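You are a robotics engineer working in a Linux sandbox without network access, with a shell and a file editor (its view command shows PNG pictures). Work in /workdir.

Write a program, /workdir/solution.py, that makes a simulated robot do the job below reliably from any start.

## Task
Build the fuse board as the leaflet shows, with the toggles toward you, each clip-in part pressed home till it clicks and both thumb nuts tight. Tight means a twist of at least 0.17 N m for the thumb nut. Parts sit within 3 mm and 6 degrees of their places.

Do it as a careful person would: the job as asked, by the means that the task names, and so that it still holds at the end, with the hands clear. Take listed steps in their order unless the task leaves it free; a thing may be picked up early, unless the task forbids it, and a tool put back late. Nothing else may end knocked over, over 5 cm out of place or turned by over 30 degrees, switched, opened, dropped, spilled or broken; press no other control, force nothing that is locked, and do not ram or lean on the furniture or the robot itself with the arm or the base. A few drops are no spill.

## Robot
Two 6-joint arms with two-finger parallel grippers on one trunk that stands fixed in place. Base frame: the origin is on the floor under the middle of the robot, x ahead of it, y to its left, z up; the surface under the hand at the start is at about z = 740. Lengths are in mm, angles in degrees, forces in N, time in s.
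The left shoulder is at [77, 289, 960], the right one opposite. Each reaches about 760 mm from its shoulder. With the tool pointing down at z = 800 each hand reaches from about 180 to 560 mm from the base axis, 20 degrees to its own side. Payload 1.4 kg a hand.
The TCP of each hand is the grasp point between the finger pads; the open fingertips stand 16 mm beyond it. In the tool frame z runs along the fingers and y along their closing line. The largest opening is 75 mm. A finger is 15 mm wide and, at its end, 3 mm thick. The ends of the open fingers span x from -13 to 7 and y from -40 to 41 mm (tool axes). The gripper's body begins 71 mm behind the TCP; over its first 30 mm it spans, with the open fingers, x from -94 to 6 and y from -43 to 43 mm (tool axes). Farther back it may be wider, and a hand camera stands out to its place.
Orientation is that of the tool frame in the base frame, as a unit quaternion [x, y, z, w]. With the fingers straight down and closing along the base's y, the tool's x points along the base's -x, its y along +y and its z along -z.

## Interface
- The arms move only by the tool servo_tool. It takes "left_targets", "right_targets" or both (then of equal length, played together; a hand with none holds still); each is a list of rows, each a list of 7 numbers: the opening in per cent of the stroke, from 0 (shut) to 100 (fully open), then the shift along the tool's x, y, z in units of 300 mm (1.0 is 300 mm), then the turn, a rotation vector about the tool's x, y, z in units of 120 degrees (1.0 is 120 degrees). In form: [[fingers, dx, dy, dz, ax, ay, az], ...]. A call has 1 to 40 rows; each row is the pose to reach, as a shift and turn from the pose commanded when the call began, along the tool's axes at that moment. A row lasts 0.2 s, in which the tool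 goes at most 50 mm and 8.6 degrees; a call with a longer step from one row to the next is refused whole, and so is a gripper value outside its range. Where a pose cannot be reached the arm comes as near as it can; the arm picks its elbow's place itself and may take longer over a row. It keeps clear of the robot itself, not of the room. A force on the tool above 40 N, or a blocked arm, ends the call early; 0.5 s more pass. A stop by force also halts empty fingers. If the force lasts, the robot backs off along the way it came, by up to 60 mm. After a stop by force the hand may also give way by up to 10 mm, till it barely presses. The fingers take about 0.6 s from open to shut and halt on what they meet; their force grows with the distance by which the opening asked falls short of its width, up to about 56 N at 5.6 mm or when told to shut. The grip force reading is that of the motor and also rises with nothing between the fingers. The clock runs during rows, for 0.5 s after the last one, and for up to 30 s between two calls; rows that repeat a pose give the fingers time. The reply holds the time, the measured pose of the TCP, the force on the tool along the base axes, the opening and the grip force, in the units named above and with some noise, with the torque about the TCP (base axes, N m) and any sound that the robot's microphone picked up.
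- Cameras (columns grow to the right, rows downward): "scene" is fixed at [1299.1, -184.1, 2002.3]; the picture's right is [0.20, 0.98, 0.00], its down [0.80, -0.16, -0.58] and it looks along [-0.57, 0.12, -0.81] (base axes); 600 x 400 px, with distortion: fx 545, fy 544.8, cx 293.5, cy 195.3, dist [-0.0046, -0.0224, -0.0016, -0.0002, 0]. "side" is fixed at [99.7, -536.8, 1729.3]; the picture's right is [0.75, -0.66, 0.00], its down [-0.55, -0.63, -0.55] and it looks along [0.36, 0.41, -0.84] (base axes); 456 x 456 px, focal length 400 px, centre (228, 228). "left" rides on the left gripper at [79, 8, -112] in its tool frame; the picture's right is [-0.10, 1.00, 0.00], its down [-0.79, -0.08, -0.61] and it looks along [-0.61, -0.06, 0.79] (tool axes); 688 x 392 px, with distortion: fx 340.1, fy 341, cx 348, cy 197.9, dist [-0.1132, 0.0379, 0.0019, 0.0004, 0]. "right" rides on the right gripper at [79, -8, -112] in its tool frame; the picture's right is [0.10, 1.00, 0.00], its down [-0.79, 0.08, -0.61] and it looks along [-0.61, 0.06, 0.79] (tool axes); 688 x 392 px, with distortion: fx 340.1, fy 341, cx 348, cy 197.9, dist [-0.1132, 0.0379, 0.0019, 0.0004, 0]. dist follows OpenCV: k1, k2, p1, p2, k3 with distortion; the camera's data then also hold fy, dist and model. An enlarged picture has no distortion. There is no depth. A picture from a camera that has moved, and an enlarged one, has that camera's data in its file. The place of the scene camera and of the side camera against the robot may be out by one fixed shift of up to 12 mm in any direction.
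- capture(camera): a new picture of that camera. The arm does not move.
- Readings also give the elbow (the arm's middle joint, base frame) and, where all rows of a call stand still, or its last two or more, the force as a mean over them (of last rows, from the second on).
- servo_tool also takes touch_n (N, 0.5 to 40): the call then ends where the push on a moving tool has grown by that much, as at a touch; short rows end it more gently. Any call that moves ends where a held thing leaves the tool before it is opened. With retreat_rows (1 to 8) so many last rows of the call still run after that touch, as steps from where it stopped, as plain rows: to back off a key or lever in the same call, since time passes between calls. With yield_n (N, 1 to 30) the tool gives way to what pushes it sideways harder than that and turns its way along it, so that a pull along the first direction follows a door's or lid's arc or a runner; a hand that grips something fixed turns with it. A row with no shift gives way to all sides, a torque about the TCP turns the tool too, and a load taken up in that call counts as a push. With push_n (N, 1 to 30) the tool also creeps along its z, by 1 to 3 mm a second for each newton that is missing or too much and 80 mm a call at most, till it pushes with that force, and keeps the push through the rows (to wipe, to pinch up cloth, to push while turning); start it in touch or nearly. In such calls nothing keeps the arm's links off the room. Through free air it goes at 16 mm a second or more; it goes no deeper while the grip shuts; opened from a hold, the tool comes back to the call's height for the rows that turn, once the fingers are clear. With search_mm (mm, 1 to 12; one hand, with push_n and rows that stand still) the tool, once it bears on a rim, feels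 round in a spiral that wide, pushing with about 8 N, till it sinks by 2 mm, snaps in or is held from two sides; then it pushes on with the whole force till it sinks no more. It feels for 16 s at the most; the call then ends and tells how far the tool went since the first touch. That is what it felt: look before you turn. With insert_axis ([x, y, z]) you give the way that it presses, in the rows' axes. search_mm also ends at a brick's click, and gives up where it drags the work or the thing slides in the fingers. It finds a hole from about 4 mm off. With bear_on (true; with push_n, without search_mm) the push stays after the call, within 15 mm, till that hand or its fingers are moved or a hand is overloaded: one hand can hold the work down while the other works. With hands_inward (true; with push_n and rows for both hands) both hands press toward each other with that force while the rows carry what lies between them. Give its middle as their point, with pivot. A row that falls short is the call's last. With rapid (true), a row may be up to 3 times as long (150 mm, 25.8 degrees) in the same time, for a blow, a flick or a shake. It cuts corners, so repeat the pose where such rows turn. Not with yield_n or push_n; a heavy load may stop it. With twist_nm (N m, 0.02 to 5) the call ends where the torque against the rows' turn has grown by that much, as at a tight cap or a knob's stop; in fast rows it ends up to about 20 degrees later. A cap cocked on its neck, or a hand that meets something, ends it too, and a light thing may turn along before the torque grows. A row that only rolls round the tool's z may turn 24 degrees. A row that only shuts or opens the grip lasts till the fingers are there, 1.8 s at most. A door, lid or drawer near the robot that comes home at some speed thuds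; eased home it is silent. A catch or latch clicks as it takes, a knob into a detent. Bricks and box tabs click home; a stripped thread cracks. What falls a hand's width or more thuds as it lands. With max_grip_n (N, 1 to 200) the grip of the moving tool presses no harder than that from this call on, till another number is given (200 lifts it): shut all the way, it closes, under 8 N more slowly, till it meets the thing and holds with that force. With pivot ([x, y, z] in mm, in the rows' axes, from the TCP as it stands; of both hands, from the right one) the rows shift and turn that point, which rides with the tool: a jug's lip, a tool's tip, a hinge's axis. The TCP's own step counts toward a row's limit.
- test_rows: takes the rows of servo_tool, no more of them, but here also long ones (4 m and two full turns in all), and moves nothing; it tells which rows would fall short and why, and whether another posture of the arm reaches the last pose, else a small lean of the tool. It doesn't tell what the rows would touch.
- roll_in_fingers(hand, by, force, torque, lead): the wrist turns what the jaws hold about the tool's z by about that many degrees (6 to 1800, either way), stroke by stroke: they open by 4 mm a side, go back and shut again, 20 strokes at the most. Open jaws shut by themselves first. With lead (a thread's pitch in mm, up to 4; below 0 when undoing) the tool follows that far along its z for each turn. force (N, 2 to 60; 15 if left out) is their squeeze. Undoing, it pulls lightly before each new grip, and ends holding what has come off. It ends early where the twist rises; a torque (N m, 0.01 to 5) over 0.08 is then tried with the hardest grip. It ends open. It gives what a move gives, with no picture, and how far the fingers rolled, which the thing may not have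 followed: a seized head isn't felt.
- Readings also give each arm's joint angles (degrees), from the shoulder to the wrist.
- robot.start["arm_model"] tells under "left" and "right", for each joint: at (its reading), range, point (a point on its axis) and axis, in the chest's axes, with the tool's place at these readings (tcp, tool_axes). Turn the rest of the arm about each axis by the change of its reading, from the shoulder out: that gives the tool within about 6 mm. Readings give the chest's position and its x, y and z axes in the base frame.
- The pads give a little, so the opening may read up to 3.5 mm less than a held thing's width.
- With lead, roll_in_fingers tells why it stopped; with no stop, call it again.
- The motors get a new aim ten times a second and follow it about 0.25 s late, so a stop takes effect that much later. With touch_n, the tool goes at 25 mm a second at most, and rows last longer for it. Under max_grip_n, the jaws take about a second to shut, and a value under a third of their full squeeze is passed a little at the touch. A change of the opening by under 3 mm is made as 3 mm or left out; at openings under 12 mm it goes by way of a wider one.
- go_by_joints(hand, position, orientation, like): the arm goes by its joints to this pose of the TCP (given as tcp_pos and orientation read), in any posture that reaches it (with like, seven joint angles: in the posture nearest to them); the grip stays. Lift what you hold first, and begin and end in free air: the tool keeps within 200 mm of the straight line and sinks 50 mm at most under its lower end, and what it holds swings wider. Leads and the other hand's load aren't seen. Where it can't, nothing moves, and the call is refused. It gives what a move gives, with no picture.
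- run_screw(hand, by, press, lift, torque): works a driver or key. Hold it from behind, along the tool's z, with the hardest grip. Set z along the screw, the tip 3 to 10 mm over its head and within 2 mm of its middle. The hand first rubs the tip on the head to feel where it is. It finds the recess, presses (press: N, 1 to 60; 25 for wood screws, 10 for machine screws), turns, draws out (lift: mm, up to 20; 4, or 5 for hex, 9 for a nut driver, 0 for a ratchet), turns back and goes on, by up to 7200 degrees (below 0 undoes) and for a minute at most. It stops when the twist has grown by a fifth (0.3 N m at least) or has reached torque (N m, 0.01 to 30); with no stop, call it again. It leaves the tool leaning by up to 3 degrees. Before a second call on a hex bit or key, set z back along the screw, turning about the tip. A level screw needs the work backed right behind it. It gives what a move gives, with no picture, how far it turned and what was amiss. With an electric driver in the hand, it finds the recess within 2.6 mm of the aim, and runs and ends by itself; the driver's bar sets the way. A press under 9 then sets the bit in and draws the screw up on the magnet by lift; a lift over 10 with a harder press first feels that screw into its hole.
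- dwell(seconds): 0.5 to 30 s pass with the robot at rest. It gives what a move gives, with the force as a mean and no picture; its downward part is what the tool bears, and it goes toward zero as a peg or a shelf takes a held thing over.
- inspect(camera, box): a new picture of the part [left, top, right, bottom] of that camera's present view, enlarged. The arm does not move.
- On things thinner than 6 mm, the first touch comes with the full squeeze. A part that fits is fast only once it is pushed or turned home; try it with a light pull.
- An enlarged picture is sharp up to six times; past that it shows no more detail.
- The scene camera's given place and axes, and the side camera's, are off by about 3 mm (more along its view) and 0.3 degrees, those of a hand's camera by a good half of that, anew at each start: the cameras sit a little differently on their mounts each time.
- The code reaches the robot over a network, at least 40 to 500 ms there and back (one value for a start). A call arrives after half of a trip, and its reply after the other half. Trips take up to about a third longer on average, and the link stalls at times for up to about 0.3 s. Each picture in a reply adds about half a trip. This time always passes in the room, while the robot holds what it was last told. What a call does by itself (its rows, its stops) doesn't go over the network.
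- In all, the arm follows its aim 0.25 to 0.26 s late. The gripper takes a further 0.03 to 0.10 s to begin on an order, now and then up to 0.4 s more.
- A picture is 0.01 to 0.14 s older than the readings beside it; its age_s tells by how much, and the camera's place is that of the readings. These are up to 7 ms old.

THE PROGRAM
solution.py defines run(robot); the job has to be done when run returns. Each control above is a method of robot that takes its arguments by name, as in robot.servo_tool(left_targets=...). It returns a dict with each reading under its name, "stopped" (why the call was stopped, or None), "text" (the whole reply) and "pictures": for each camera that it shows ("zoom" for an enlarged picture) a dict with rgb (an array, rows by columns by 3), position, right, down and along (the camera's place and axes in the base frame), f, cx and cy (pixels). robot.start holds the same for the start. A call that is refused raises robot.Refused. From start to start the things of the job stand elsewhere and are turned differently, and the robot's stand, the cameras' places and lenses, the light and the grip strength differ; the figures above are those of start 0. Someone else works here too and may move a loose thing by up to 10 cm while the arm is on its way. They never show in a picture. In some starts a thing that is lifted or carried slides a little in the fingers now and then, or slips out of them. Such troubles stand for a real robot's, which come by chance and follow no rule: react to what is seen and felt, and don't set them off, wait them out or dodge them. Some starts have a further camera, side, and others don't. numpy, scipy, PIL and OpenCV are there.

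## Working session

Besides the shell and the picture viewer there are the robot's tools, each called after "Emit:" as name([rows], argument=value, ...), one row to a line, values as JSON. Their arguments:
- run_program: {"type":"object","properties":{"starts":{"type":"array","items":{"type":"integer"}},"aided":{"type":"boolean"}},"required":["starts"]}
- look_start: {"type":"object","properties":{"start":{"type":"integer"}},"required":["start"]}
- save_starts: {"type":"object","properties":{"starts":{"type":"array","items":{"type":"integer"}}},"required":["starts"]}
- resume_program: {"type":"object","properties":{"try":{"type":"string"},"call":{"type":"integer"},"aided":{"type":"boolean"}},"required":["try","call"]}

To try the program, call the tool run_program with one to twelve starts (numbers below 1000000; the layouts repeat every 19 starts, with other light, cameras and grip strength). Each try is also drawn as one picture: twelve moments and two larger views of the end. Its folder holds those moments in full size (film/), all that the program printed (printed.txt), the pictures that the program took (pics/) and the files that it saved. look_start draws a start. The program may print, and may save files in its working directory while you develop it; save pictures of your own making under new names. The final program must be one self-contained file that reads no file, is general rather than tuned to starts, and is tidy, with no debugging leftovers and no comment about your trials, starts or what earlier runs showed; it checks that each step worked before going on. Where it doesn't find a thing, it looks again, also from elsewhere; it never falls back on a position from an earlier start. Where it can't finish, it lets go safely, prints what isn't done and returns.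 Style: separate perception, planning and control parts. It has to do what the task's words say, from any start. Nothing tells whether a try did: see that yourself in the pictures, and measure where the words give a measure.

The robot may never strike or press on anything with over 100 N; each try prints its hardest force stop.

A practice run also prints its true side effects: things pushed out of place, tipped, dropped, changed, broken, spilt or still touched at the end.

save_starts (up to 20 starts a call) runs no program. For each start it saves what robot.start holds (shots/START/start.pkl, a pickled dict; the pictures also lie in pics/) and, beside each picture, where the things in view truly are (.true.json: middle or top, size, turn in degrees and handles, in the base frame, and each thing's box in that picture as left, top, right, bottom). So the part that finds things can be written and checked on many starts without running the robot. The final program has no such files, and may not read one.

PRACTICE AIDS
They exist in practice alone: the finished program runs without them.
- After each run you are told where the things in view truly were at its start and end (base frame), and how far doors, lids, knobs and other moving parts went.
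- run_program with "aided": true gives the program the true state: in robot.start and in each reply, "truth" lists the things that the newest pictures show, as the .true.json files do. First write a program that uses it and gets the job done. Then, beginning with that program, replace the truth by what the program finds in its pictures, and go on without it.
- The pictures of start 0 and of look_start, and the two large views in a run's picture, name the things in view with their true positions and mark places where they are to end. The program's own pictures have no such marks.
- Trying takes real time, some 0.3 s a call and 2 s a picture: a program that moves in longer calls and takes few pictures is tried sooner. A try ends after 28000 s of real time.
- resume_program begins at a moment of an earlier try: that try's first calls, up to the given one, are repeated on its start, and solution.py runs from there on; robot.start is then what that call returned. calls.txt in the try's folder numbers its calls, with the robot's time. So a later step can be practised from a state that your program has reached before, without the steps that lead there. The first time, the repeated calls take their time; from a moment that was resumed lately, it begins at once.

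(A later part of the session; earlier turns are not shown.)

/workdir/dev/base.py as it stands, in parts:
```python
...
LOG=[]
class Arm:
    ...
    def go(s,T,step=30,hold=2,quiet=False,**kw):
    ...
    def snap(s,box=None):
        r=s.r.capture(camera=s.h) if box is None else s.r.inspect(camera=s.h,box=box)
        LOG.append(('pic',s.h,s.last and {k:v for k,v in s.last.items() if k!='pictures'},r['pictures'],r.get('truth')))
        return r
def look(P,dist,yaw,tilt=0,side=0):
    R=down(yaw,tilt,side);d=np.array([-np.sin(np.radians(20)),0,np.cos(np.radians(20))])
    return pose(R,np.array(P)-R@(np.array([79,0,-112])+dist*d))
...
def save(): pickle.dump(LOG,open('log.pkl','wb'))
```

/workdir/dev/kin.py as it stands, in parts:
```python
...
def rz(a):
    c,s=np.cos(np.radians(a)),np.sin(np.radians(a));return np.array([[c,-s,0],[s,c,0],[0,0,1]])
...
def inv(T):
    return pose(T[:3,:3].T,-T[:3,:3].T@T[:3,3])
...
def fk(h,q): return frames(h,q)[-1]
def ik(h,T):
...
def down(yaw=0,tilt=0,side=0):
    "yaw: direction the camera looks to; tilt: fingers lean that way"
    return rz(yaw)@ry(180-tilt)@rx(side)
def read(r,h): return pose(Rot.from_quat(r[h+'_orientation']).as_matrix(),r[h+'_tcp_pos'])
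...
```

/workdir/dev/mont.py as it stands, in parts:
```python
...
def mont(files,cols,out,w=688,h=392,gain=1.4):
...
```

View /workdir/dev/a.png

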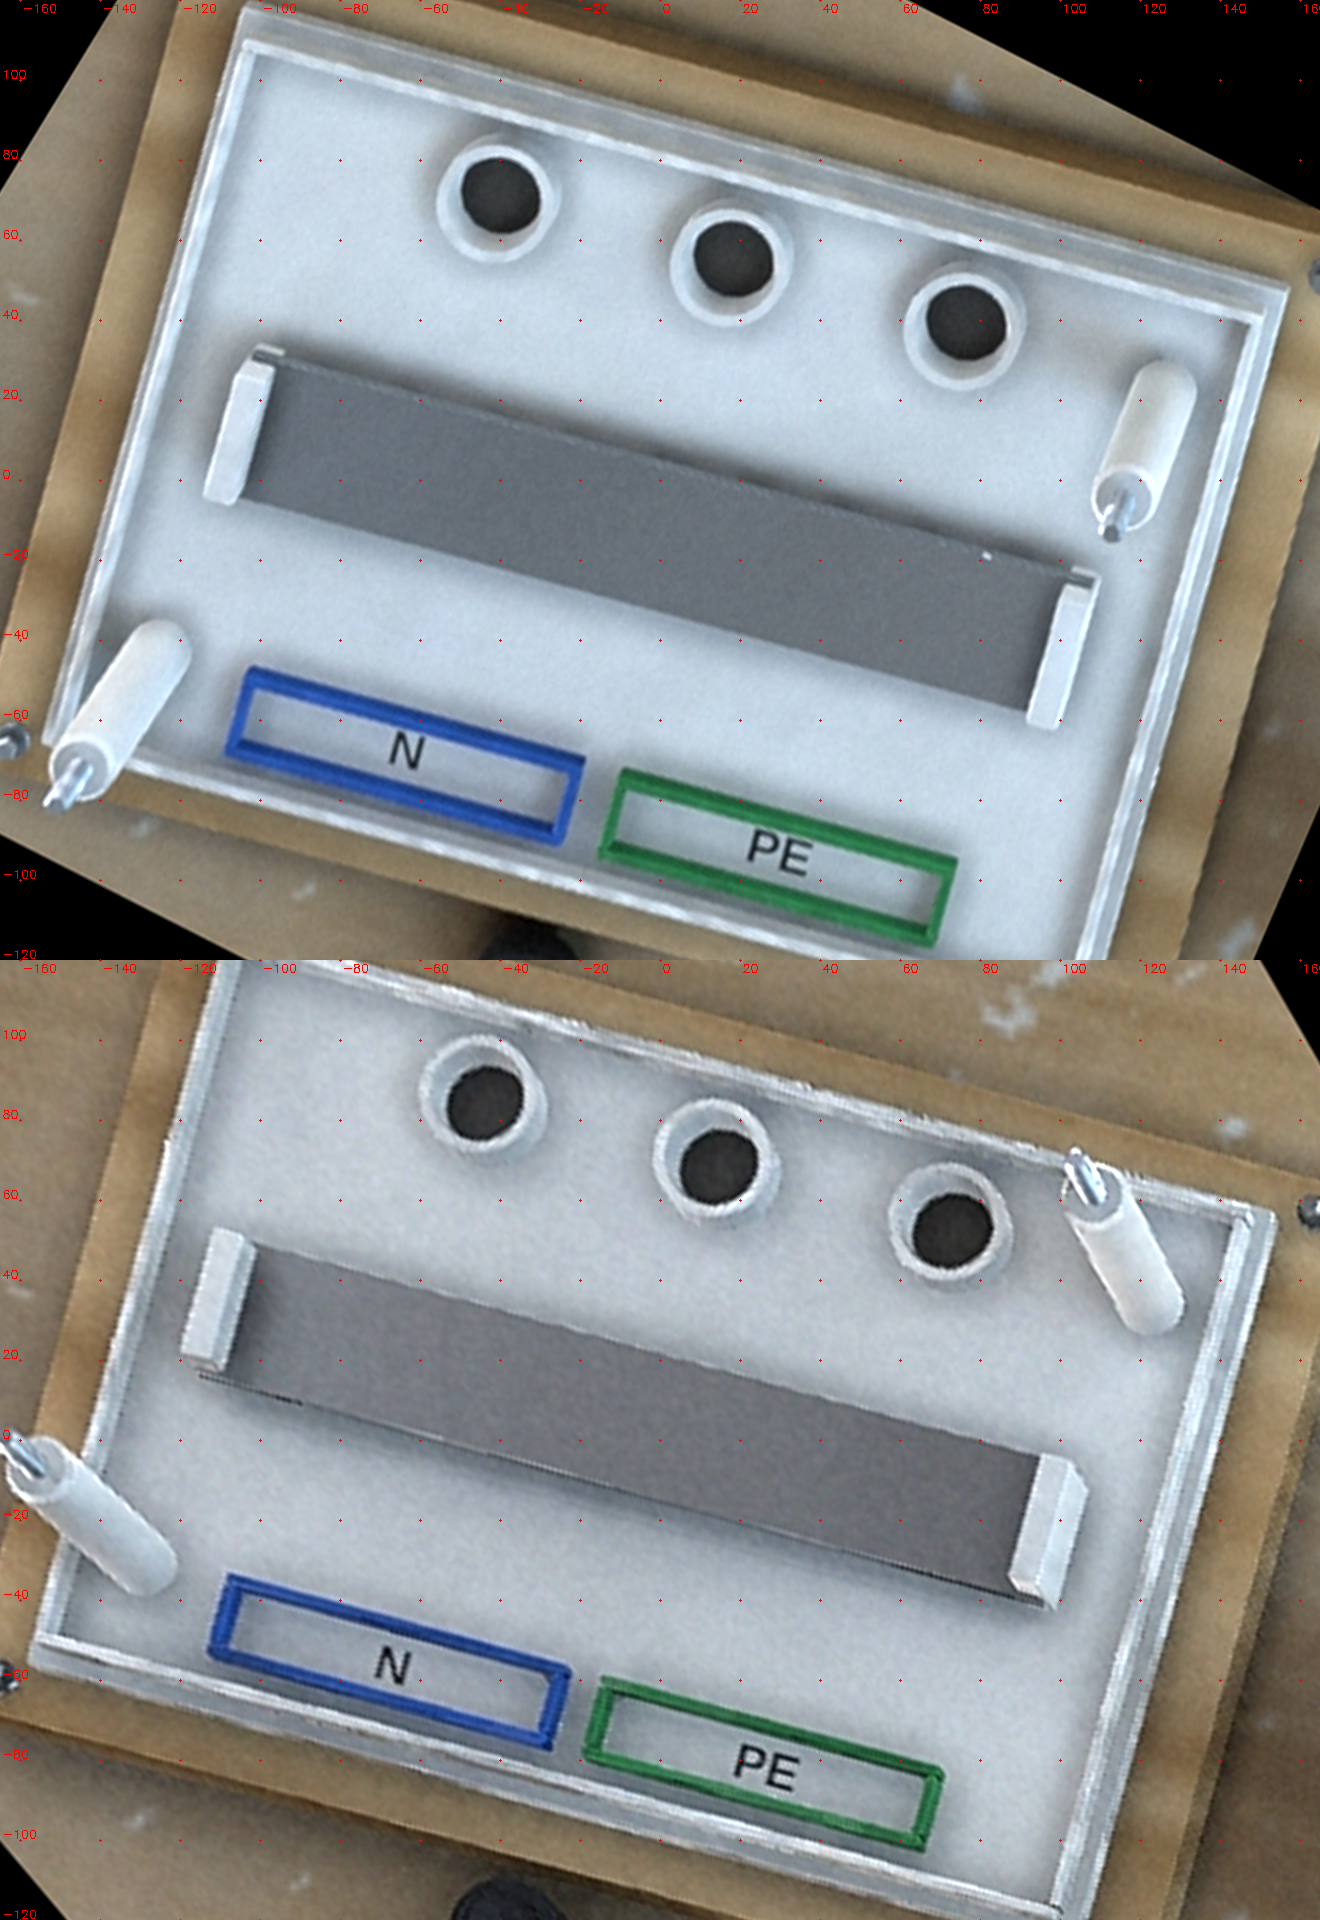

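```bash
mkdir -p /workdir/src; cd /workdir; cat > src/10_geometry.py <<'E'
import itertools
from dataclasses import dataclass, field

import cv2
import numpy as np
from scipy.spatial.transform import Rotation

# ======================================================================================
# Geometry. Lengths are in mm, angles in degrees, poses are 4 x 4 matrices.
# ======================================================================================

X, Y, Z = np.eye(3)


def rot_x(angle):
    c, s = np.cos(np.radians(angle)), np.sin(np.radians(angle))
    return np.array([[1, 0, 0], [0, c, -s], [0, s, c]])


def rot_y(angle):
    c, s = np.cos(np.radians(angle)), np.sin(np.radians(angle))
    return np.array([[c, 0, s], [0, 1, 0], [-s, 0, c]])


def rot_z(angle):
    c, s = np.cos(np.radians(angle)), np.sin(np.radians(angle))
    return np.array([[c, -s, 0], [s, c, 0], [0, 0, 1]])


def rotation(vector):
    return cv2.Rodrigues(np.radians(np.asarray(vector, float)))[0]


def rotation_vector(matrix):
    return Rotation.from_matrix(matrix).as_rotvec(degrees=True)


def pose(turn=np.eye(3), place=(0, 0, 0)):
    result = np.eye(4)
    result[:3, :3], result[:3, 3] = turn, place
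    return result


def shift(*offset):
    return pose(place=np.ravel(offset))


def inverse(frame):
    return pose(frame[:3, :3].T, -frame[:3, :3].T @ frame[:3, 3])


def apply(frame, points):
    return np.asarray(points, float) @ frame[:3, :3].T + frame[:3, 3]


def twist(step):
    """The small pose given by three shifts and a rotation vector."""
    return pose(rotation(step[3:]), step[:3])


def untwist(frame):
    return np.r_[frame[:3, 3], rotation_vector(frame[:3, :3])]


def blend(first, second, share):
    return first @ twist(untwist(inverse(first) @ second) * share)


def norm(vectors):
    return np.linalg.norm(vectors, axis=-1)


def unit(vectors):
    return vectors / np.maximum(norm(vectors), 1e-9)[..., None]


def heading(vector):
    return np.degrees(np.arctan2(vector[1], vector[0]))


def angle_between(first, second):
    return np.degrees(np.arccos(np.clip(unit(first) @ unit(second), -1, 1)))


class Solid:
    """A convex body between two parallel outlines with equally many corners."""

    def __init__(self, paint, bottom, top):
        count = len(bottom)
        self.paint = paint
        self.corners = np.vstack([bottom, top]).astype(float)
        self.centre = self.corners.mean(0)
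        ring, after = np.arange(count), (np.arange(count) + 1) % count
        a, b, c = (self.corners[np.r_[i]] for i in ((ring, 0, count), (after, 1, count + 1), (ring + count, 2, count + 2)))
        normals = unit(np.cross(b - a, c - a))
        normals *= np.sign(np.sum(normals * (a - self.centre), 1))[:, None]
        self.planes = np.c_[normals, -np.sum(normals * a, 1)]
        self.ends = np.c_[np.r_[ring, ring + count, after], np.r_[after, after + count, after + count]]
        self.sides = normals[np.c_[np.r_[ring, ring, ring], np.r_[0 * ring + count, 0 * ring + count + 1, after]]]

    def moved(self, frame):
        return Solid(self.paint, *np.split(apply(frame, self.corners), 2))


def prism(paint, outline, axis, low, high):
    """An outline in the other two axes, drawn out along one axis."""
    return Solid(paint, *(np.insert(np.array(outline, float), axis, end, axis=1) for end in (low, high)))


def box(paint, x, y, z):
    """A box; each extent is a pair of limits or half of a centred length."""
    (x0, x1), (y0, y1), (z0, z1) = ((-e, e) if np.isscalar(e) else e for e in (x, y, z))
    return prism(paint, [(x0, y0), (x1, y0), (x1, y1), (x0, y1)], 2, z0, z1)


def disc(paint, x, y, radius, z, facets=20):
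    angles = np.arange(facets) * 2 * np.pi / facets
    return prism(paint, np.c_[x + radius * np.cos(angles), y + radius * np.sin(angles)], 2, *z)


class Shape:
    """A rigid thing made of painted convex solids."""

    def __init__(self, solids):
        self.solids = solids
        self.paints = np.array([s.paint for s in solids])
        self.centres = np.array([s.centre for s in solids])
        self.radii = np.array([norm(s.corners - s.centre).max() for s in solids])
        self.planes = np.tile([0, 0, 0, -1e6], (len(solids), max(len(s.planes) for s in solids), 1))
        for index, solid in enumerate(solids):
            self.planes[index, :len(solid.planes)] = solid.planes
        self.corners = np.vstack([s.corners for s in solids])
        starts = np.cumsum([0] + [len(s.corners) for s in solids])
        self.ends = np.vstack([s.ends + start for s, start in zip(solids, starts)])
        self.sides = np.vstack([s.sides for s in solids])
        self.low, self.high = self.corners.min(0), self.corners.max(0)
        self.middle = (self.low + self.high) / 2
        self.radius = norm(self.corners - self.middle).max()

    def trace(self, eye, rays):
        """Distance, paint and surface normal where unit rays from the eye first hit."""
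        distance, paint, normal = np.full(len(rays), np.inf), np.zeros(len(rays), int), np.zeros((len(rays), 3))
        offsets = self.centres - eye
        ray, solid = np.nonzero(norm(offsets) ** 2 - (rays @ offsets.T) ** 2 < self.radii ** 2)
        slope = np.einsum('nkc,nc->nk', self.planes[solid, :, :3], rays[ray]) + 1e-12
        reach = -(self.planes @ np.r_[eye, 1])[solid] / slope
        entries = np.where(slope < 0, reach, -np.inf)
        entry, face = entries.max(1), entries.argmax(1)
        hits = np.nonzero((entry < np.where(slope > 0, reach, np.inf).min(1)) & (entry > 0))[0]
        hits = hits[np.argsort(-entry[hits])]
        distance[ray[hits]], paint[ray[hits]] = entry[hits], self.paints[solid[hits]]
        normal[ray[hits]] = self.planes[solid[hits], face[hits], :3]
        return distance, paint, normal
E
cat > src/30_vision.py <<'E'


# ======================================================================================
# Perception: pictures, and fitting a shape's edges to them
# ======================================================================================

def opponent(rgb):
    """Brightness and two colour differences."""
    return rgb @ np.array([[1 / 3, 1.2, -.6], [1 / 3, -1.2, -.6], [1 / 3, 0, 1.2]], np.float32)


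class View:
    """A picture without distortion, with the pose of its camera and whatever blocks its sight."""

    def __init__(self, picture, frame=None, balance=None):
        rgb, self.f = picture['rgb'], picture['f']
        self.centre = np.array([picture['cx'], picture['cy']]) - .5
        self.valid = np.ones(rgb.shape[:2], np.uint8)
        if 'dist' in picture:
            margin = np.array(rgb.shape[1::-1]) // 24
            lens = np.array([[self.f, 0, self.centre[0]], [0, picture.get('fy', self.f), self.centre[1]], [0, 0, 1]])
            self.centre = self.centre + margin
            ideal = np.array([[self.f, 0, self.centre[0]], [0, self.f, self.centre[1]], [0, 0, 1]])
            size = tuple(int(n) for n in rgb.shape[1::-1] + 2 * margin)
            maps = cv2.initUndistortRectifyMap(lens, np.asarray(picture['dist']), None, ideal, size, cv2.CV_32FC1)
            rgb = cv2.remap(rgb, *maps, cv2.INTER_CUBIC, borderMode=cv2.BORDER_REPLICATE)
            self.valid = cv2.remap(self.valid, *maps, cv2.INTER_NEAREST)
        self.valid = cv2.erode(self.valid, np.ones((5, 5), np.uint8), borderValue=0)
        if frame is None:
            axes = np.c_[picture['right'], picture['down'], picture['along']]
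            frame = pose(Rotation.from_matrix(axes).as_matrix(), picture['position'])
        self.raw, self.frame = rgb, frame
        self.balance = np.full(3, .01) if balance is None else balance
        self.blockers = []
        self.slopes = {}

    def project(self, points):
        local = apply(inverse(self.frame), points)
        return local[..., :2] / np.maximum(local[..., 2:], 1) * self.f + self.centre

    def rays(self, pixels):
        flat = (np.asarray(pixels) - self.centre) / self.f
        return unit(np.concatenate([flat, np.ones_like(flat[..., :1])], -1) @ self.frame[:3, :3].T)

    def on_plane(self, pixels, height):
        rays = self.rays(pixels)
        return self.frame[:3, 3] + rays * (height - self.frame[2, 3]) / np.minimum(rays[..., 2:], -1e-3)

    def covers(self, pixels):
        return self.lookup(self.valid, pixels, cv2.INTER_NEAREST) > 0

    @staticmethod
    def lookup(image, pixels, method=cv2.INTER_LINEAR):
        pixels = np.asarray(pixels, np.float32)
        count = pixels.size // 2
        grid = np.resize(pixels, (count // 512 + 1, 512, 2))
        values = cv2.remap(image, grid, None, method).reshape(-1, *image.shape[2:])
        return values[:count].reshape(pixels.shape[:-1] + image.shape[2:])

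    def gradients(self, blur):
        if blur not in self.slopes:
            smooth = cv2.GaussianBlur(opponent((self.raw * self.balance).astype(np.float32)), (0, 0), blur)
            self.slopes[blur] = [cv2.Scharr(smooth, -1, *order, scale=np.hypot(blur, 1) * 2.5 / 32) for order in ((1, 0), (0, 1))]
        return self.slopes[blur]

    def trace(self, things, pixels):
        """Distance, paint, normal and index of the nearest of some placed shapes along each pixel's ray."""
        rays = self.rays(pixels)
        best = [np.full(len(rays), np.inf), np.zeros(len(rays), int), np.zeros((len(rays), 3)), np.full(len(rays), -1)]
        for index, (shape, frame) in enumerate(things):
            eye, local = apply(inverse(frame), self.frame[:3, 3]), rays @ frame[:3, :3]
            offset = shape.middle - eye
            near = np.nonzero(offset @ offset - (local @ offset) ** 2 < shape.radius ** 2)[0]
            if len(near):
                distance, paint, normal = shape.trace(eye, local[near])
                nearer = distance < best[0][near]
                for store, values in zip(best, (distance, paint, normal, np.full(len(near), index))):
                    store[near[nearer]] = values[nearer]
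        return best


class Outline:
    """Points on the edges of a placed shape that a view shows, and the contrast expected there."""

    def __init__(self, view, shape, frame, others=(), count=400, backdrop=WOOD):
        eye = apply(inverse(frame), view.frame[:3, 3])
        tails, heads = shape.corners[shape.ends[:, 0]], shape.corners[shape.ends[:, 1]]
        facing = np.einsum('nkc,nc->nk', shape.sides, eye - tails) > 0
        sharp = np.sum(shape.sides[:, 0] * shape.sides[:, 1], 1) < .88
        spans = view.project(apply(frame, heads)) - view.project(apply(frame, tails))
        lengths = np.minimum(norm(spans), 900) * ((facing.any(1) & sharp) | (facing[:, 0] != facing[:, 1]))
        total = np.cumsum(lengths)
        marks = np.arange(.5, total[-1], max(2, total[-1] / count / 2))
        edge = np.searchsorted(total, marks)
        share = 1 - (total[edge] - marks) / lengths[edge]
        points = tails[edge] + share[:, None] * (heads - tails)[edge]
        pixels = view.project(apply(frame, points))
        normals = unit(spans[edge]) @ [[0, 1], [-1, 0]]
        things = [(shape, frame), *others, *view.blockers]
        seen = view.trace(things, np.vstack([pixels, pixels - 1.2 * normals, pixels + 1.2 * normals]))
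        distance, paint, face, owner = (np.split(values, 3) for values in seen)
        depth = norm(points - eye)
        paints = [np.where(owner[k] < 0, backdrop, paint[k]) for k in (1, 2)]
        step = np.abs(np.minimum(distance[1], 1e4) - np.minimum(distance[2], 1e4)) > 4 + 12 * depth / view.f
        crease = (np.sum(face[1] * face[2], 1) < .88) | step
        hidden = distance[0] < depth - .3
        for k in (1, 2):
            hidden |= (owner[k] > 0) & (distance[k] < depth - 6)
        keep = ~hidden & view.covers(pixels) & ((paints[0] != paints[1]) | crease)
        self.view, self.edge, self.share = view, edge[keep], share[keep]
        self.points, self.pixels, self.normals = points[keep], pixels[keep], normals[keep]
        self.contrast = opponent(PALETTE[paints[1][keep]] - PALETTE[paints[0][keep]])
        self.weights = np.where(norm(self.contrast) > 0, 1, .5)

    def motion(self, frame, pivot):
        """How far each point moves across its edge, in pixels, per unit of a twist in the pivot's frame."""
        local = apply(inverse(self.view.frame) @ frame, self.points)
        across = np.c_[self.normals, -np.sum(self.normals * local[:, :2], 1) / local[:, 2]] * self.view.f / local[:, 2:]
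        across = across @ (inverse(self.view.frame) @ pivot)[:3, :3]
        return np.c_[across, np.radians(np.cross(apply(inverse(pivot) @ frame, self.points), across))]

    def responses(self, reach, blur):
        """How well the picture shows each edge at offsets from -reach to reach steps of one blur."""
        offsets = np.arange(-reach, reach + 1) * blur
        pixels = self.pixels[:, None] + offsets[:, None] * self.normals[:, None]
        gx, gy = (self.view.lookup(image, pixels) for image in self.view.gradients(blur))
        nx, ny = self.normals[:, 0, None, None], self.normals[:, 1, None, None]
        across, along = gx * nx + gy * ny, norm(gy * nx - gx * ny)
        size = norm(across)
        agreement = np.einsum('nkc,nc->nk', across, unit(self.contrast)) / (size + 1e-6)
        agreement[norm(self.contrast) == 0] = 1
        return size * np.clip(1 - (along / (size + 1e-6)) ** 2, 0, 1) * np.clip(.5 + agreement, 0, 1)

    def candidates(self, reach, blur):
        """Offsets in pixels and strengths of the picture's edges near each point."""
        response = self.responses(reach + 1, blur)
        before, here, after = response[:, :-2], response[:, 1:-1], response[:, 2:]
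        peak = (here > before) & (here >= after)
        fraction = np.where(peak, (before - after) / np.minimum(2 * (before + after - 2 * here), -1e-9), 0)
        return (np.arange(-reach, reach + 1) + fraction) * blur, peak * here ** 2 / (here ** 2 + EDGE_CONTRAST ** 2)


EDGE_CONTRAST = .1
E
cat > dev/params.py <<'E'
WOOD,WHITE,DARK,STEEL,BRASS,SLATE,GREY,CLEAR,RED,BLUE,GREEN,ORANGE,PURPLE,YELLOW=range(14)
PALETTE=np.array([(1.1,.92,.7),(1.45,1.5,1.55),(.25,.25,.27),(.9,.92,.98),(1.05,.7,.2),(.45,.48,.55),(.9,.93,1.),(.95,1.,1.05),(1.2,.2,.2),(.2,.45,1.15),(.2,.75,.35),(1.55,.7,.15),(.65,.35,1.),(1.5,1.2,.15)],np.float32)
def ring(paint,x,y,ri,ro,z0,z1,n=16):
    out=[]
    for k in range(n):
        a=np.array([k,k+1])*2*np.pi/n
        out.append(prism(paint,[(x+r*np.cos(t),y+r*np.sin(t)) for r,t in ((ri,a[0]),(ro,a[0]),(ro,a[1]),(ri,a[1]))],2,z0,z1))
    return out
def frame_walls(paint,x,y,hx,hy,t,z0,z1):
    return [box(paint,(x-hx,x+hx),sorted((y+s*hy,y+s*(hy-t))),(z0,z1)) for s in (-1,1)]+[box(paint,sorted((x+s*hx,x+s*(hx-t))),(y-hy,y+hy),(z0,z1)) for s in (-1,1)]
BOARD0=dict(wx=150,wy=110,wz=12,bx=135,by=95,bz=16,rx=131,ry=91,rt=2.5,rz=22,railx=110,raily=17.5,railc=0,railz=24,blx0=103,blx1=110,bly=15,blz=32,
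 hx=60,hy=66,hri=10,hro=15,hz=22,hd=11,sx=48,sy=-75,shx=43,shy=10,st=2.5,sz=21,px=113,py=63,pr=7,pz=72,sr=3,stz=88,scx=142,scy=102,scr=4,scz=15)
def board(p):
    g=type('o',(),p)
    S=[box(WOOD,g.wx,g.wy,(0,g.wz)),box(WHITE,g.bx,g.by,(g.wz,g.bz))]+frame_walls(WHITE,0,0,g.rx,g.ry,g.rt,g.bz,g.rz)
    S+=[box(STEEL,g.railx,(g.railc-g.raily,g.railc+g.raily),(g.railz-1.2,g.railz))]
    for s in (-1,1):
        S+=[box(WHITE,sorted((s*g.blx0,s*g.blx1)),(g.railc-g.bly,g.railc+g.bly),(g.bz,g.blz))]
        S+=frame_walls(BLUE if s<0 else GREEN,s*g.sx,g.sy,g.shx,g.shy,g.st,g.bz,g.sz)
        S+=[disc(WHITE,s*g.px,s*g.py,g.pr,(g.bz,g.pz)),disc(STEEL,s*g.px,s*g.py,g.sr,(g.pz,g.stz),12)]
        S+=[disc(STEEL,s*g.scx,t*g.scy,g.scr,(g.wz,g.scz),12) for t in (-1,1)]
    for k in (-1,0,1):
        S+=ring(WHITE,k*g.hx,g.hy,g.hri,g.hro,g.bz,g.hz)+[disc(DARK,k*g.hx,g.hy,g.hd,(g.bz,g.bz+.1))]
    return Shape(S)
E
cat > dev/tools.py <<'E'
import pickle,json,sys,time,glob
for _f in ('src/10_geometry.py','dev/params.py','src/30_vision.py'): exec(open('/workdir/'+_f).read())
np.set_printoptions(precision=2,suppress=True,linewidth=200)
sys.path.insert(0,'/workdir/dev');from mont import mont
def load(path):
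    p=json.load(open(path+'.json'));p={k:(np.array(v) if isinstance(v,list) else v) for k,v in p.items()};p['rgb']=cv2.imread(path+'.png')[...,::-1].copy();return p
def draw(view,outs,scale=2,gain=1.4,crop=False):
    im=cv2.resize(np.clip(view.raw[...,::-1]*gain,0,255).astype('u1'),None,fx=scale,fy=scale,interpolation=cv2.INTER_CUBIC)
    for o in outs:
        for p,w in zip(o.pixels,o.weights): cv2.circle(im,tuple(np.round(((p+.5)*scale-.5)*16).astype(int)),14,(0,0,255) if w==1 else (255,0,255),-1,cv2.LINE_AA,4)
    if crop:
        P=np.vstack([o.pixels for o in outs])*scale;a=np.maximum(P.min(0)-20,0).astype(int);b=(P.max(0)+20).astype(int);im=im[a[1]:b[1],a[0]:b[0]]
    return im
def em(J,off,st,w,prior,x0,sigmas):
    x=np.zeros(J.shape[1])
    for s in sigmas:
        d=off-(J@x)[:,None];k=st*np.exp(-.5*(d/s)**2);t=k.sum(1);W=w*t/(t+.15)/s**2*.3
        r=(k*d).sum(1)/(t+1e-9)
        x=x+np.linalg.solve((J.T*W)@J+np.diag(prior),J.T@(W*r)-prior*(x+x0))
    return x,np.sum(w*t)/w.sum(),(J.T*W)@J
def coarse(view,shape,T,sig,blur,reach=14,n=4000,others=()):
    o=Outline(view,shape,T,others,count=300);piv=T@shift(shape.middle);J=o.motion(T,piv)
    R=o.responses(reach,blur);R=R**2/(R**2+.15**2)*o.weights[:,None]
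    rng=np.random.default_rng(0);xs=rng.normal(size=(n,6))*sig
    for it in range(5):
        idx=np.clip(np.round(xs@J.T/blur).astype(int)+reach,0,2*reach);sc=R[np.arange(len(J)),idx].sum(1)
        best=xs[np.argsort(-sc)[:40]];xs=np.vstack([best,np.repeat(best,30,0)+rng.normal(size=(1200,6))*np.array(sig)*.35*.7**it])
    return piv@twist(best[0])@inverse(piv)@T
def refine(view,shape,T,sig,steps=((2,8),(1,6),(1,4)),others=()):
    for blur,reach in steps:
        o=Outline(view,shape,T,others);piv=T@shift(shape.middle);J=o.motion(T,piv)
        x,sc,H=em(J,*o.candidates(reach,blur),o.weights,1/np.array(sig,float)**2,np.zeros(6),np.geomspace(reach*blur/2.5,blur*.8,10))
        T=piv@twist(x)@inverse(piv)@T
    return T,sc
def bundle(build,p,views,Ts,free,steps,sig=(20,20,20,3,3,3),count=900,psig=3.):
    for blur,reach in steps:
        shape=build(p);dV=[(build({**p,k:p[k]+.01}).corners-shape.corners)/.01 for k in free]
        Js,offs,sts,ws=[],[],[],[];n=len(free)
        for i,(v,T) in enumerate(zip(views,Ts)):
            o=Outline(v,shape,T,count=count);Jp=o.motion(T,T);e=shape.ends[o.edge]
            J=np.zeros((len(Jp),n+6*len(views)));J[:,n+6*i:n+6*i+6]=Jp
            for k,d in enumerate(dV): J[:,k]=np.sum(Jp[:,:3]*(d[e[:,0]]*(1-o.share[:,None])+d[e[:,1]]*o.share[:,None]),1)
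            a,b=o.candidates(reach,blur);Js.append(J);offs.append(a);sts.append(b);ws.append(o.weights)
        prior=1/np.r_[np.full(n,psig),np.tile(sig,len(views))]**2
        x,sc,H=em(np.vstack(Js),np.vstack(offs),np.vstack(sts),np.concatenate(ws),prior,0,np.geomspace(reach*blur/2.5,blur*.9,12))
        p={**p,**{k:p[k]+x[i] for i,k in enumerate(free)}};Ts=[T@twist(x[n+6*i:n+6*i+6]) for i,T in enumerate(Ts)]
    sd=np.sqrt(np.diag(np.linalg.inv(H+np.diag(prior))))
    print('score %.2f'%sc,' '.join('%s=%.2f(%.2f)'%(k,p[k],sd[i]) for i,k in enumerate(free)))
    return p,Ts
E
cat > dev/fitboard.py <<'E'
exec(open('/workdir/dev/tools.py').read())
names=['004_start0/pics/001_zoom','004_start0/pics/004_zoom','004_start0/pics/010_left','004_start0/pics/011_zoom','004_start0/pics/016_left','004_start0/pics/017_zoom','004_start0/pics/088_right','004_start0/pics/089_zoom','003_start0/pics/002_left','003_start0/pics/004_left','003_start0/pics/010_left','003_start0/pics/018_left','002_start0/pics/009_zoom']
views=[View(load('/workdir/runs/'+n)) for n in names]
B=board(BOARD0);T0=pose(rot_z(-89.5),(480,-5,740));Ts=[]
for v in views:
    t=time.time();T=coarse(v,B,T0,[8,8,8,1.5,1.5,1.5],4);T=coarse(v,B,T,[3,3,3,.7,.7,.7],2);T,sc=refine(v,B,T,[10,10,10,3,3,3]);Ts.append(T);print(untwist(inverse(T0)@T),sc,time.time()-t)
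p=BOARD0
free=[k for k in p if k not in('bx','bz')]
for it in range(3):
    p,Ts=bundle(board,p,views,Ts,free,[(2,6),(1,8),(1,5)] if it<2 else [(1,4)]*3)
pickle.dump((p,Ts,names),open('/workdir/dev/board.pkl','wb'))
B=board(p)
for T in Ts: print(untwist(inverse(T0)@T))
mont([draw(views[i],[Outline(views[i],B,Ts[i],count=1200)]) for i in (3,7)],1,'/workdir/dev/a.png',1376,784,1)
E
python3 dev/fitboard.py
```

```text
[ 1.31  6.08  7.44  1.76 -0.63  0.21] 0.32379757516042873 0.16558504104614258
[-6.92 10.61 -3.89 -0.55  1.6   0.32] 0.38005166420337766 0.14627695083618164
[ 1.4   7.38  1.57 -1.02 -0.95 -0.03] 0.4108798915787865 0.12937617301940918
[ 0.94  7.13  0.48 -1.6  -0.54  0.31] 0.31618706884182446 0.10366010665893555
[-0.24  9.43  0.27 -0.1  -2.44  0.58] 0.3087873066121651 0.11238384246826172
[-1.35  5.4   4.46 -0.78 -1.14  0.31] 0.4734856717994705 0.08836555480957031
[-19.02   7.63   8.48   1.16   3.09   0.  ] 0.3647549269153521 0.13344097137451172
[-19.75   7.76   9.77   4.12   4.78  -0.55] 0.24561947033313938 0.09352326393127441
[-3.73  5.62  1.27 -2.16  0.11  0.79] 0.3571101485783881 0.1424565315246582
[ 0.1   6.3   1.73 -1.5   0.25  0.33] 0.35593280334485056 0.14000821113586426
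[ 0.61  1.23  0.96 -2.07 -0.64  0.1 ] 0.35815236845058146 0.13185715675354004
[ 7.07  3.4  -2.55 -1.76 -2.19 -0.36] 0.3598161271674705 0.12122297286987305
[-0.69  3.59  2.96 -2.53 -0.78  0.4 ] 0.27951552263554524 0.13375616073608398
score 0.60 wx=152.01(0.08) wy=107.83(0.10) wz=10.61(0.11) by=94.61(0.09) rx=129.16(0.07) ry=89.54(0.09) rt=-0.06(0.06) rz=23.38(0.08) railx=109.67(0.16) raily=20.19(0.05) railc=-0.08(0.07) railz=19.09(0.12) blx0=101.40(0.12) blx1=108.96(0.13) bly=16.21(0.19) blz=29.39(0.24) hx=60.24(0.10) hy=67.93(0.10) hri=11.05(0.08) hro=14.67(0.11) hz=21.00(0.17) hd=10.54(0.13) sx=47.44(0.06) sy=-71.83(0.08) shx=42.94(0.06) shy=10.54(0.03) st=2.89(0.05) sz=19.53(0.10) px=112.44(0.09) py=64.11(0.14) pr=7.92(0.07) pz=63.83(0.33) sr=1.38(0.09) stz=80.69(0.75) scx=143.18(0.14) scy=98.91(0.16) scr=4.50(0.10) scz=11.43(0.26)
score 0.61 wx=152.07(0.08) wy=107.91(0.09) wz=10.25(0.11) by=94.64(0.08) rx=129.17(0.07) ry=89.47(0.08) rt=-0.05(0.06) rz=23.09(0.08) railx=112.87(0.15) raily=20.42(0.04) railc=-0.01(0.07) railz=18.67(0.11) blx0=101.34(0.12) blx1=109.70(0.13) bly=15.81(0.20) blz=28.73(0.25) hx=60.08(0.08) hy=68.23(0.09) hri=9.95(0.08) hro=9.61(0.08) hz=17.41(0.14) hd=10.21(0.10) sx=47.44(0.06) sy=-71.94(0.07) shx=43.00(0.06) shy=10.56(0.03) st=2.97(0.05) sz=19.32(0.09) px=112.45(0.08) py=64.19(0.13) pr=8.06(0.07) pz=61.03(0.24) sr=1.40(0.08) stz=76.69(0.53) scx=143.09(0.13) scy=98.91(0.15) scr=4.50(0.09) scz=10.94(0.25)
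score 0.60 wx=152.10(0.08) wy=107.94(0.09) wz=10.13(0.11) by=94.69(0.08) rx=129.22(0.07) ry=89.32(0.08) rt=-0.06(0.06) rz=22.89(0.08) railx=112.86(0.15) raily=20.62(0.04) railc=-0.08(0.07) railz=18.37(0.11) blx0=101.39(0.12) blx1=109.74(0.14) bly=15.79(0.20) blz=28.63(0.25) hx=60.13(0.09) hy=68.29(0.10) hri=9.68(0.08) hro=9.84(0.08) hz=16.86(0.15) hd=9.53(0.13) sx=47.46(0.06) sy=-72.02(0.07) shx=42.98(0.06) shy=10.53(0.03) st=2.93(0.05) sz=19.38(0.09) px=112.50(0.08) py=64.03(0.12) pr=8.06(0.07) pz=60.81(0.24) sr=1.30(0.08) stz=76.57(0.64) scx=143.16(0.13) scy=98.89(0.15) scr=4.47(0.09) scz=10.95(0.24)
[-0.09  1.99  3.9  -0.12 -0.11 -0.22]
[-3.6   6.54  4.18  0.23  0.11 -0.25]
[ 1.07  6.31  1.87 -0.23 -1.15 -0.09]
[ 1.69  4.9   5.29  0.61 -1.64 -0.44]
[-0.08  7.1   2.58  0.05 -1.89 -0.05]
[  4.91  30.91 -37.12  14.05  -1.9    0.18]
[-18.21   5.15  11.93   2.19   2.31  -0.09]
[-17.7    5.06  10.66   1.9    1.45  -0.  ]
[-2.97  3.96  1.71 -0.44 -0.75  0.21]
[ 0.47  4.57  1.21 -0.2  -0.97  0.07]
[ 0.77  0.68  0.6  -0.69 -1.02  0.08]
[ 5.27  0.9   1.74 -0.7  -1.8  -0.02]
[-0.43  3.98  1.98 -0.68 -0.99  0.22]
```

View /workdir/dev/a.png

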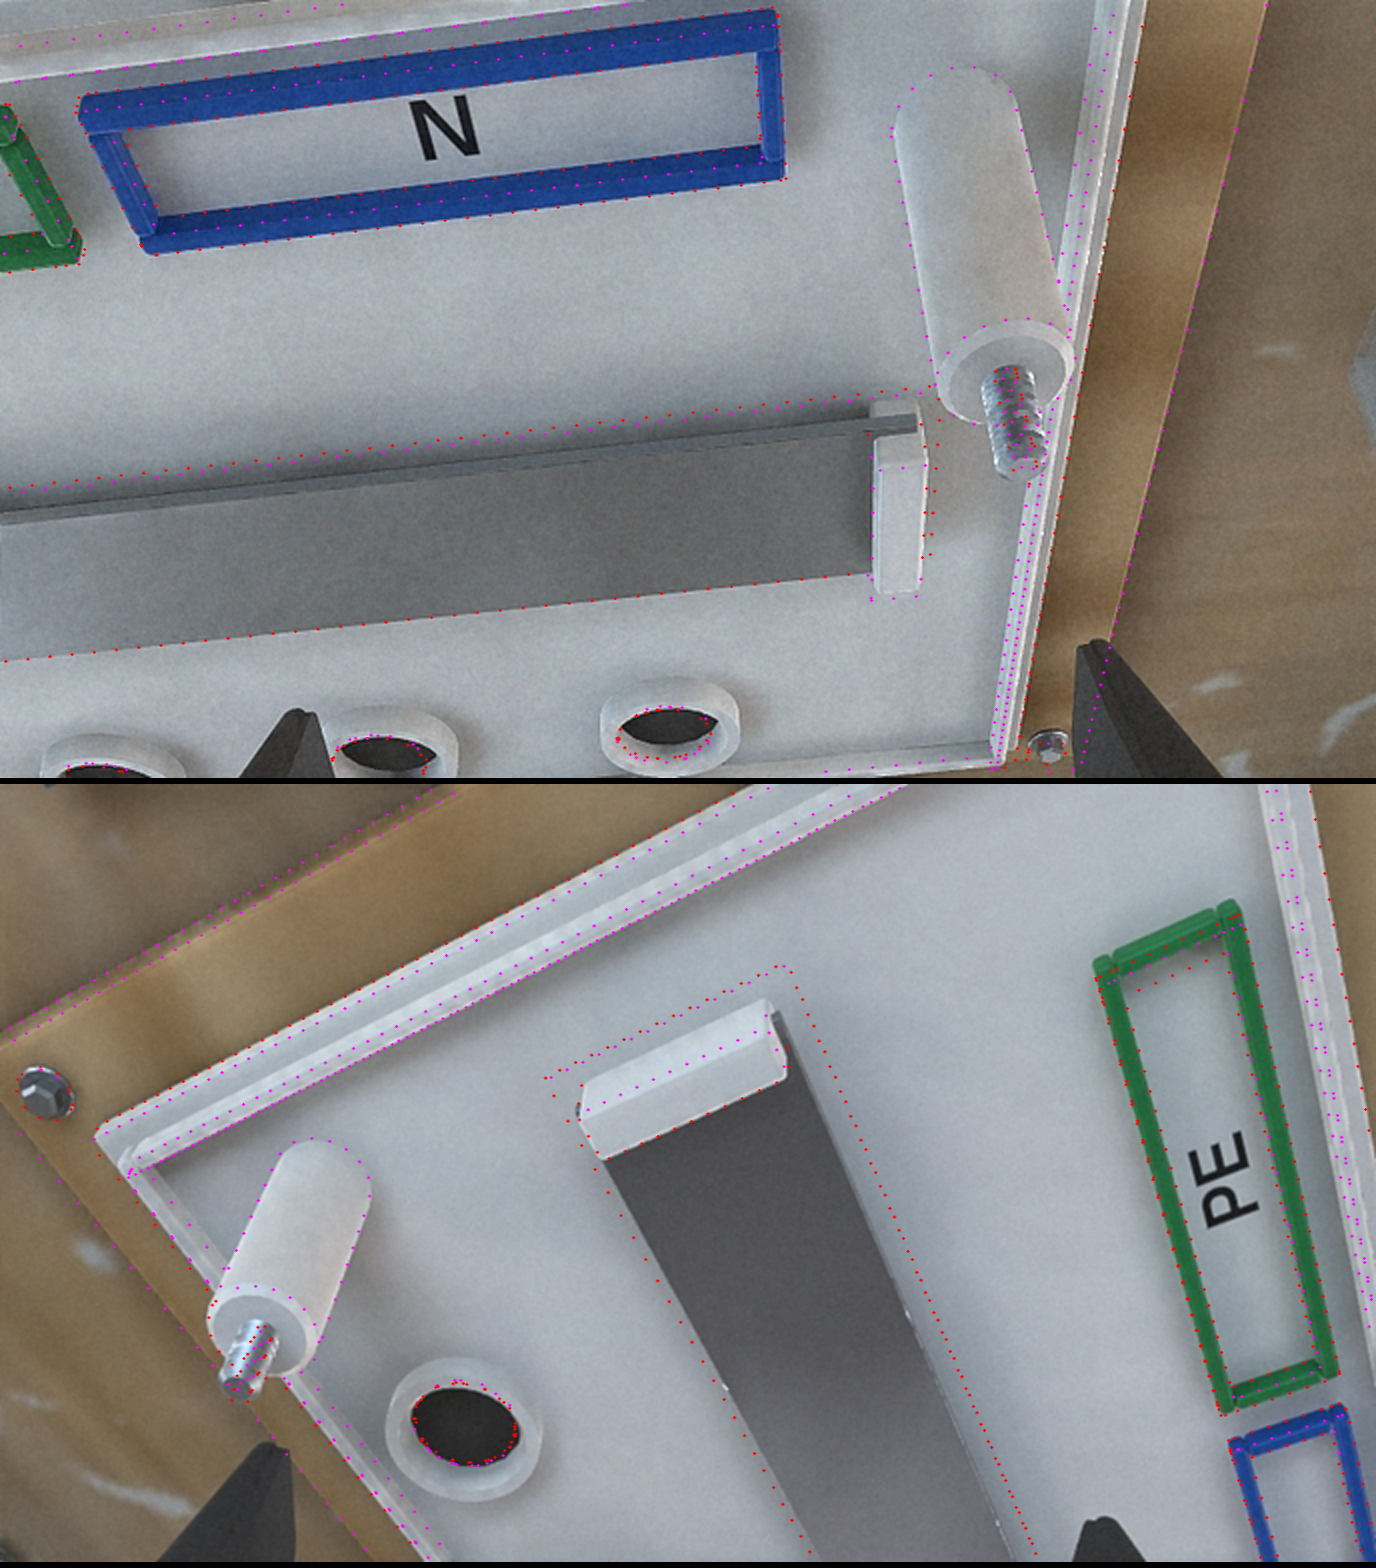

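```bash
cd /workdir; cat > dev/exp3.py <<'E'
def run(robot):
    L=Arm(robot,'left');R=Arm(robot,'right')
    TB=pose(rz(-89.6),(483,-5,740));b=lambda *p:(TB@[*p,1])[:3]
    Z=[204,10,492,174];Z2=[250,30,446,142]
    def shot(A,P,dist,yaw,tilt=0,side=0,boxes=(Z,)):
        T=look(P,dist,yaw,tilt,side)
        if ik(A.h,T) is None or T[2,3]<835: print('no ik',A.h,P,yaw,T[2,3]);return
        hi=A.cmd.copy();hi[2,3]=max(hi[2,3],880);A.go(hi,quiet=True,hold=0)
        hi=T.copy();hi[2,3]=max(hi[2,3],880);A.go(hi,quiet=True,hold=0)
        A.go(T)
        for x in boxes: A.snap(x)
    shot(L,b(-100,-20,20),230,0,25,boxes=(None,Z))
    shot(L,b(-80,40,20),260,-70,35,boxes=(None,Z))
    shot(L,b(-60,-40,20),230,-90,10,boxes=(None,Z))
    shot(L,b(-20,40,20),240,0,10,15,boxes=(None,Z))
    shot(L,b(-20,40,20),240,-10,10,-25,boxes=(None,Z))
    shot(L,b(-40,20,20),300,30,30,boxes=(None,Z))
    shot(L,(660,383,790),300,10,25,boxes=(None,))
    shot(L,(660,383,790),330,-50,30,boxes=(None,))
    shot(L,(660,383,790),330,70,30,boxes=(None,))
    L.go(pose(down(0),(300,300,1000)))
    R.go(pose(down(0),(350,-250,950)))
    shot(R,b(100,20,20),240,10,20,boxes=(None,Z))
    shot(R,b(80,20,20),250,80,30,boxes=(None,Z))
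    shot(R,b(40,-40,20),250,-20,25,boxes=(None,Z))
    shot(R,b(40,50,20),250,0,15,-25,boxes=(None,Z))
    shot(R,(704,-395,758),260,0,30)
    shot(R,(660,-395,758),260,-60,30)
    shot(R,(506,-345,776),230,-70,35)
    shot(R,(532,-199,745),230,70,20,boxes=(Z,))
    # friction
    rng=np.random.default_rng(1)
    for A,T in ((R,pose(down(0,15),(450,-100,900))),(R,pose(down(0,0),(280,-300,860)))):
        A.go(T);q0=ik(A.h,T)
        for k in range(40):
            q=q0+rng.normal(size=6)*[1,1,1,2,2,3]
            A.go(fk(A.h,q),quiet=True)
            if k%8==0:
                r=robot.dwell(seconds=3);LOG.append(('dwell',A.h,A.cmd,{k:v for k,v in r.items() if k!='pictures'}))
    save()
E
cat dev/kin.py dev/base.py dev/exp3.py > solution.py
```

```text
(no output)
```

Emit:
run_program(starts=[0], aided=true)

```text
start 0: the program ran to its end; ended at 207 s after 155 calls; force stops 0; side effects: none; picture: runs/005_start0/film.png
truly, at the start (base frame, mm): fuse board hood middle [681.0, 383.0, 772.0], turned -62.0 degrees; red toggle main switch middle [704.0, -395.0, 758.0], turned 148.0 degrees; blue toggle safety switch middle [370.0, -521.0, 758.0], turned -96.0 degrees; green toggle breaker middle [506.0, -345.0, 776.0], turned -84.0 degrees; orange toggle breaker middle [446.0, -208.0, 776.0], turned -77.0 degrees; black toggle breaker middle [481.0, -397.0, 776.0], turned -81.0 degrees; black toggle breaker middle [588.0, -390.0, 776.0], turned -90.0 degrees; purple toggle breaker middle [438.0, -269.0, 776.0], turned -67.0 degrees; yellow toggle breaker middle [462.0, -446.0, 776.0], turned -97.0 degrees; end stop middle [600.0, -248.0, 745.0], turned -64.0 degrees; end stop middle [532.0, -199.0, 745.0], turned 172.0 degrees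; blue terminal bar middle [273.0, -298.0, 747.0], turned -94.0 degrees; green terminal bar middle [338.0, -160.0, 747.0], turned -74.0 degrees; cable grommet middle [292.0, 272.0, 752.0], turned 15.0 degrees; cable grommet middle [250.0, 376.0, 752.0], turned 55.0 degrees; cable grommet middle [357.0, 4.0, 752.0], turned 35.0 degrees
truly, at the end (base frame, mm): fuse board hood middle [681.0, 383.0, 772.0], turned -62.0 degrees; red toggle main switch middle [704.0, -395.0, 758.0], turned 148.0 degrees; blue toggle safety switch middle [370.0, -521.0, 758.0], turned -96.0 degrees; green toggle breaker middle [506.0, -345.0, 776.0], turned -84.0 degrees; orange toggle breaker middle [446.0, -208.0, 776.0], turned -77.0 degrees; black toggle breaker middle [481.0, -397.0, 776.0], turned -81.0 degrees; black toggle breaker middle [588.0, -390.0, 776.0], turned -90.0 degrees; purple toggle breaker middle [438.0, -269.0, 776.0], turned -67.0 degrees; yellow toggle breaker middle [462.0, -446.0, 776.0], turned -97.0 degrees; end stop middle [600.0, -248.0, 745.0], turned -64.0 degrees; end stop middle [532.0, -199.0, 745.0], turned 172.0 degrees; blue terminal bar middle [273.0, -298.0, 747.0], turned -94.0 degrees; green terminal bar middle [338.0, -160.0, 747.0], turned -74.0 degrees; cable grommet middle [292.0, 272.0, 752.0], turned 15.0 degrees; cable grommet middle [250.0, 376.0, 752.0], turned 55.0 degrees; cable grommet middle [357.0, 4.0, 752.0], turned 35.0 degrees
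left t 3.7 cmd [418.6  94.9 854.5] err [-2.2 -5.6  9. ] [-1.6  0.2 -0.2] F [0.6, -1.5, 1.8] None
left t 8.7 cmd [493.7 154.2 862.7] err [ 0.4  0.6 11.8] [ 0.7 -0.7  0.7] F [-0.1, -0.4, 2.7] None
left t 12.3 cmd [442.6  72.5 862.6] err [-1.6 -4.2 15.1] [-1.2 -0.3  0.5] F [-1.0, -1.2, 1.5] None
left t 17.6 cmd [500.8  44.7 867.5] err [-1.5 -2.7 18.4] [-0.7 -1.  -1.2] F [0.4, -0.2, 1.8] None
no ik left [522.9  15.3 760. ] -10 860.7909036772348
left t 21.6 cmd [411.4 -17.6 895.3] err [-2.1 -2.6 -2.6] [-0.7  0.4 -0.8] F [-2.7, 2.0, -1.3] None
left t 27.1 cmd [568.2 366.8 934. ] err [0.9 3.3 9.1] [ 0.8 -1.7  1.1] F [-8.1, -1.8, -2.7] None
no ik left (660, 383, 790) -50 944.6250659727009
no ik left (660, 383, 790) 70 944.6250659727009
left t 30.1 cmd [ 300.  300. 1000.] err [ 9.8  4.4 -2.1] [ 0.9 -1.1  0.7] F [3.9, 0.3, 1.2] None
right t 32.9 cmd [ 350. -250.  950.] err [-9.9 -2.7  0.7] [0.1 1.1 0.7] F [-3.8, -0.1, -1.4] None
right t 36.8 cmd [ 462.6 -112.1  865.6] err [-0.8  2.6 12.7] [ 0.9 -0.4  0.9] F [-0.7, -0.9, 2.3] None
right t 41.7 cmd [ 491.9 -150.9  863.2] err [ 1.3 -1.1 13. ] [-0.6 -1.1 -0.7] F [1.1, 0.4, 2.0] None
right t 47.3 cmd [388.9 -25.5 868.7] err [-2.9  0.5 10.8] [1.1 0.2 1. ] F [-1.2, -0.2, 0.9] None
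right t 51.2 cmd [498.2 -96.6 865.9] err [-0.1 -3.4  9.2] [-0.8 -0.7 -1.1] F [-1.0, -0.6, 1.2] None
right t 56.1 cmd [ 629.2 -395.   867.6] err [ 2.1  3.3 22.3] [ 1.1 -1.9  0. ] F [0.0, -0.4, 2.1] None
no ik right (660, -395, 758) -60 867.6299332946431
right t 60.9 cmd [ 485.7 -289.1  861.5] err [-1.7  1.5 -3.7] [0.8 1.5 0.6] F [4.2, 0.7, 0.0] None
right t 68.0 cmd [ 519.9 -232.2  843. ] err [ 2.  -1.8 13.2] [-0.9 -0.8 -0.7] F [1.0, 0.1, 2.3] None
right t 71.3 cmd [ 450. -100.  900.] err [ -3.   -0.8 -13.8] [0.2 1.7 1. ] F [-0.5, -0.1, -2.3] None
right t 140.9 cmd [ 280. -300.  860.] err [-0.3 -2.  -1. ] [-1.   1.6 -0.5] F [4.8, 0.4, 0.5] None
```

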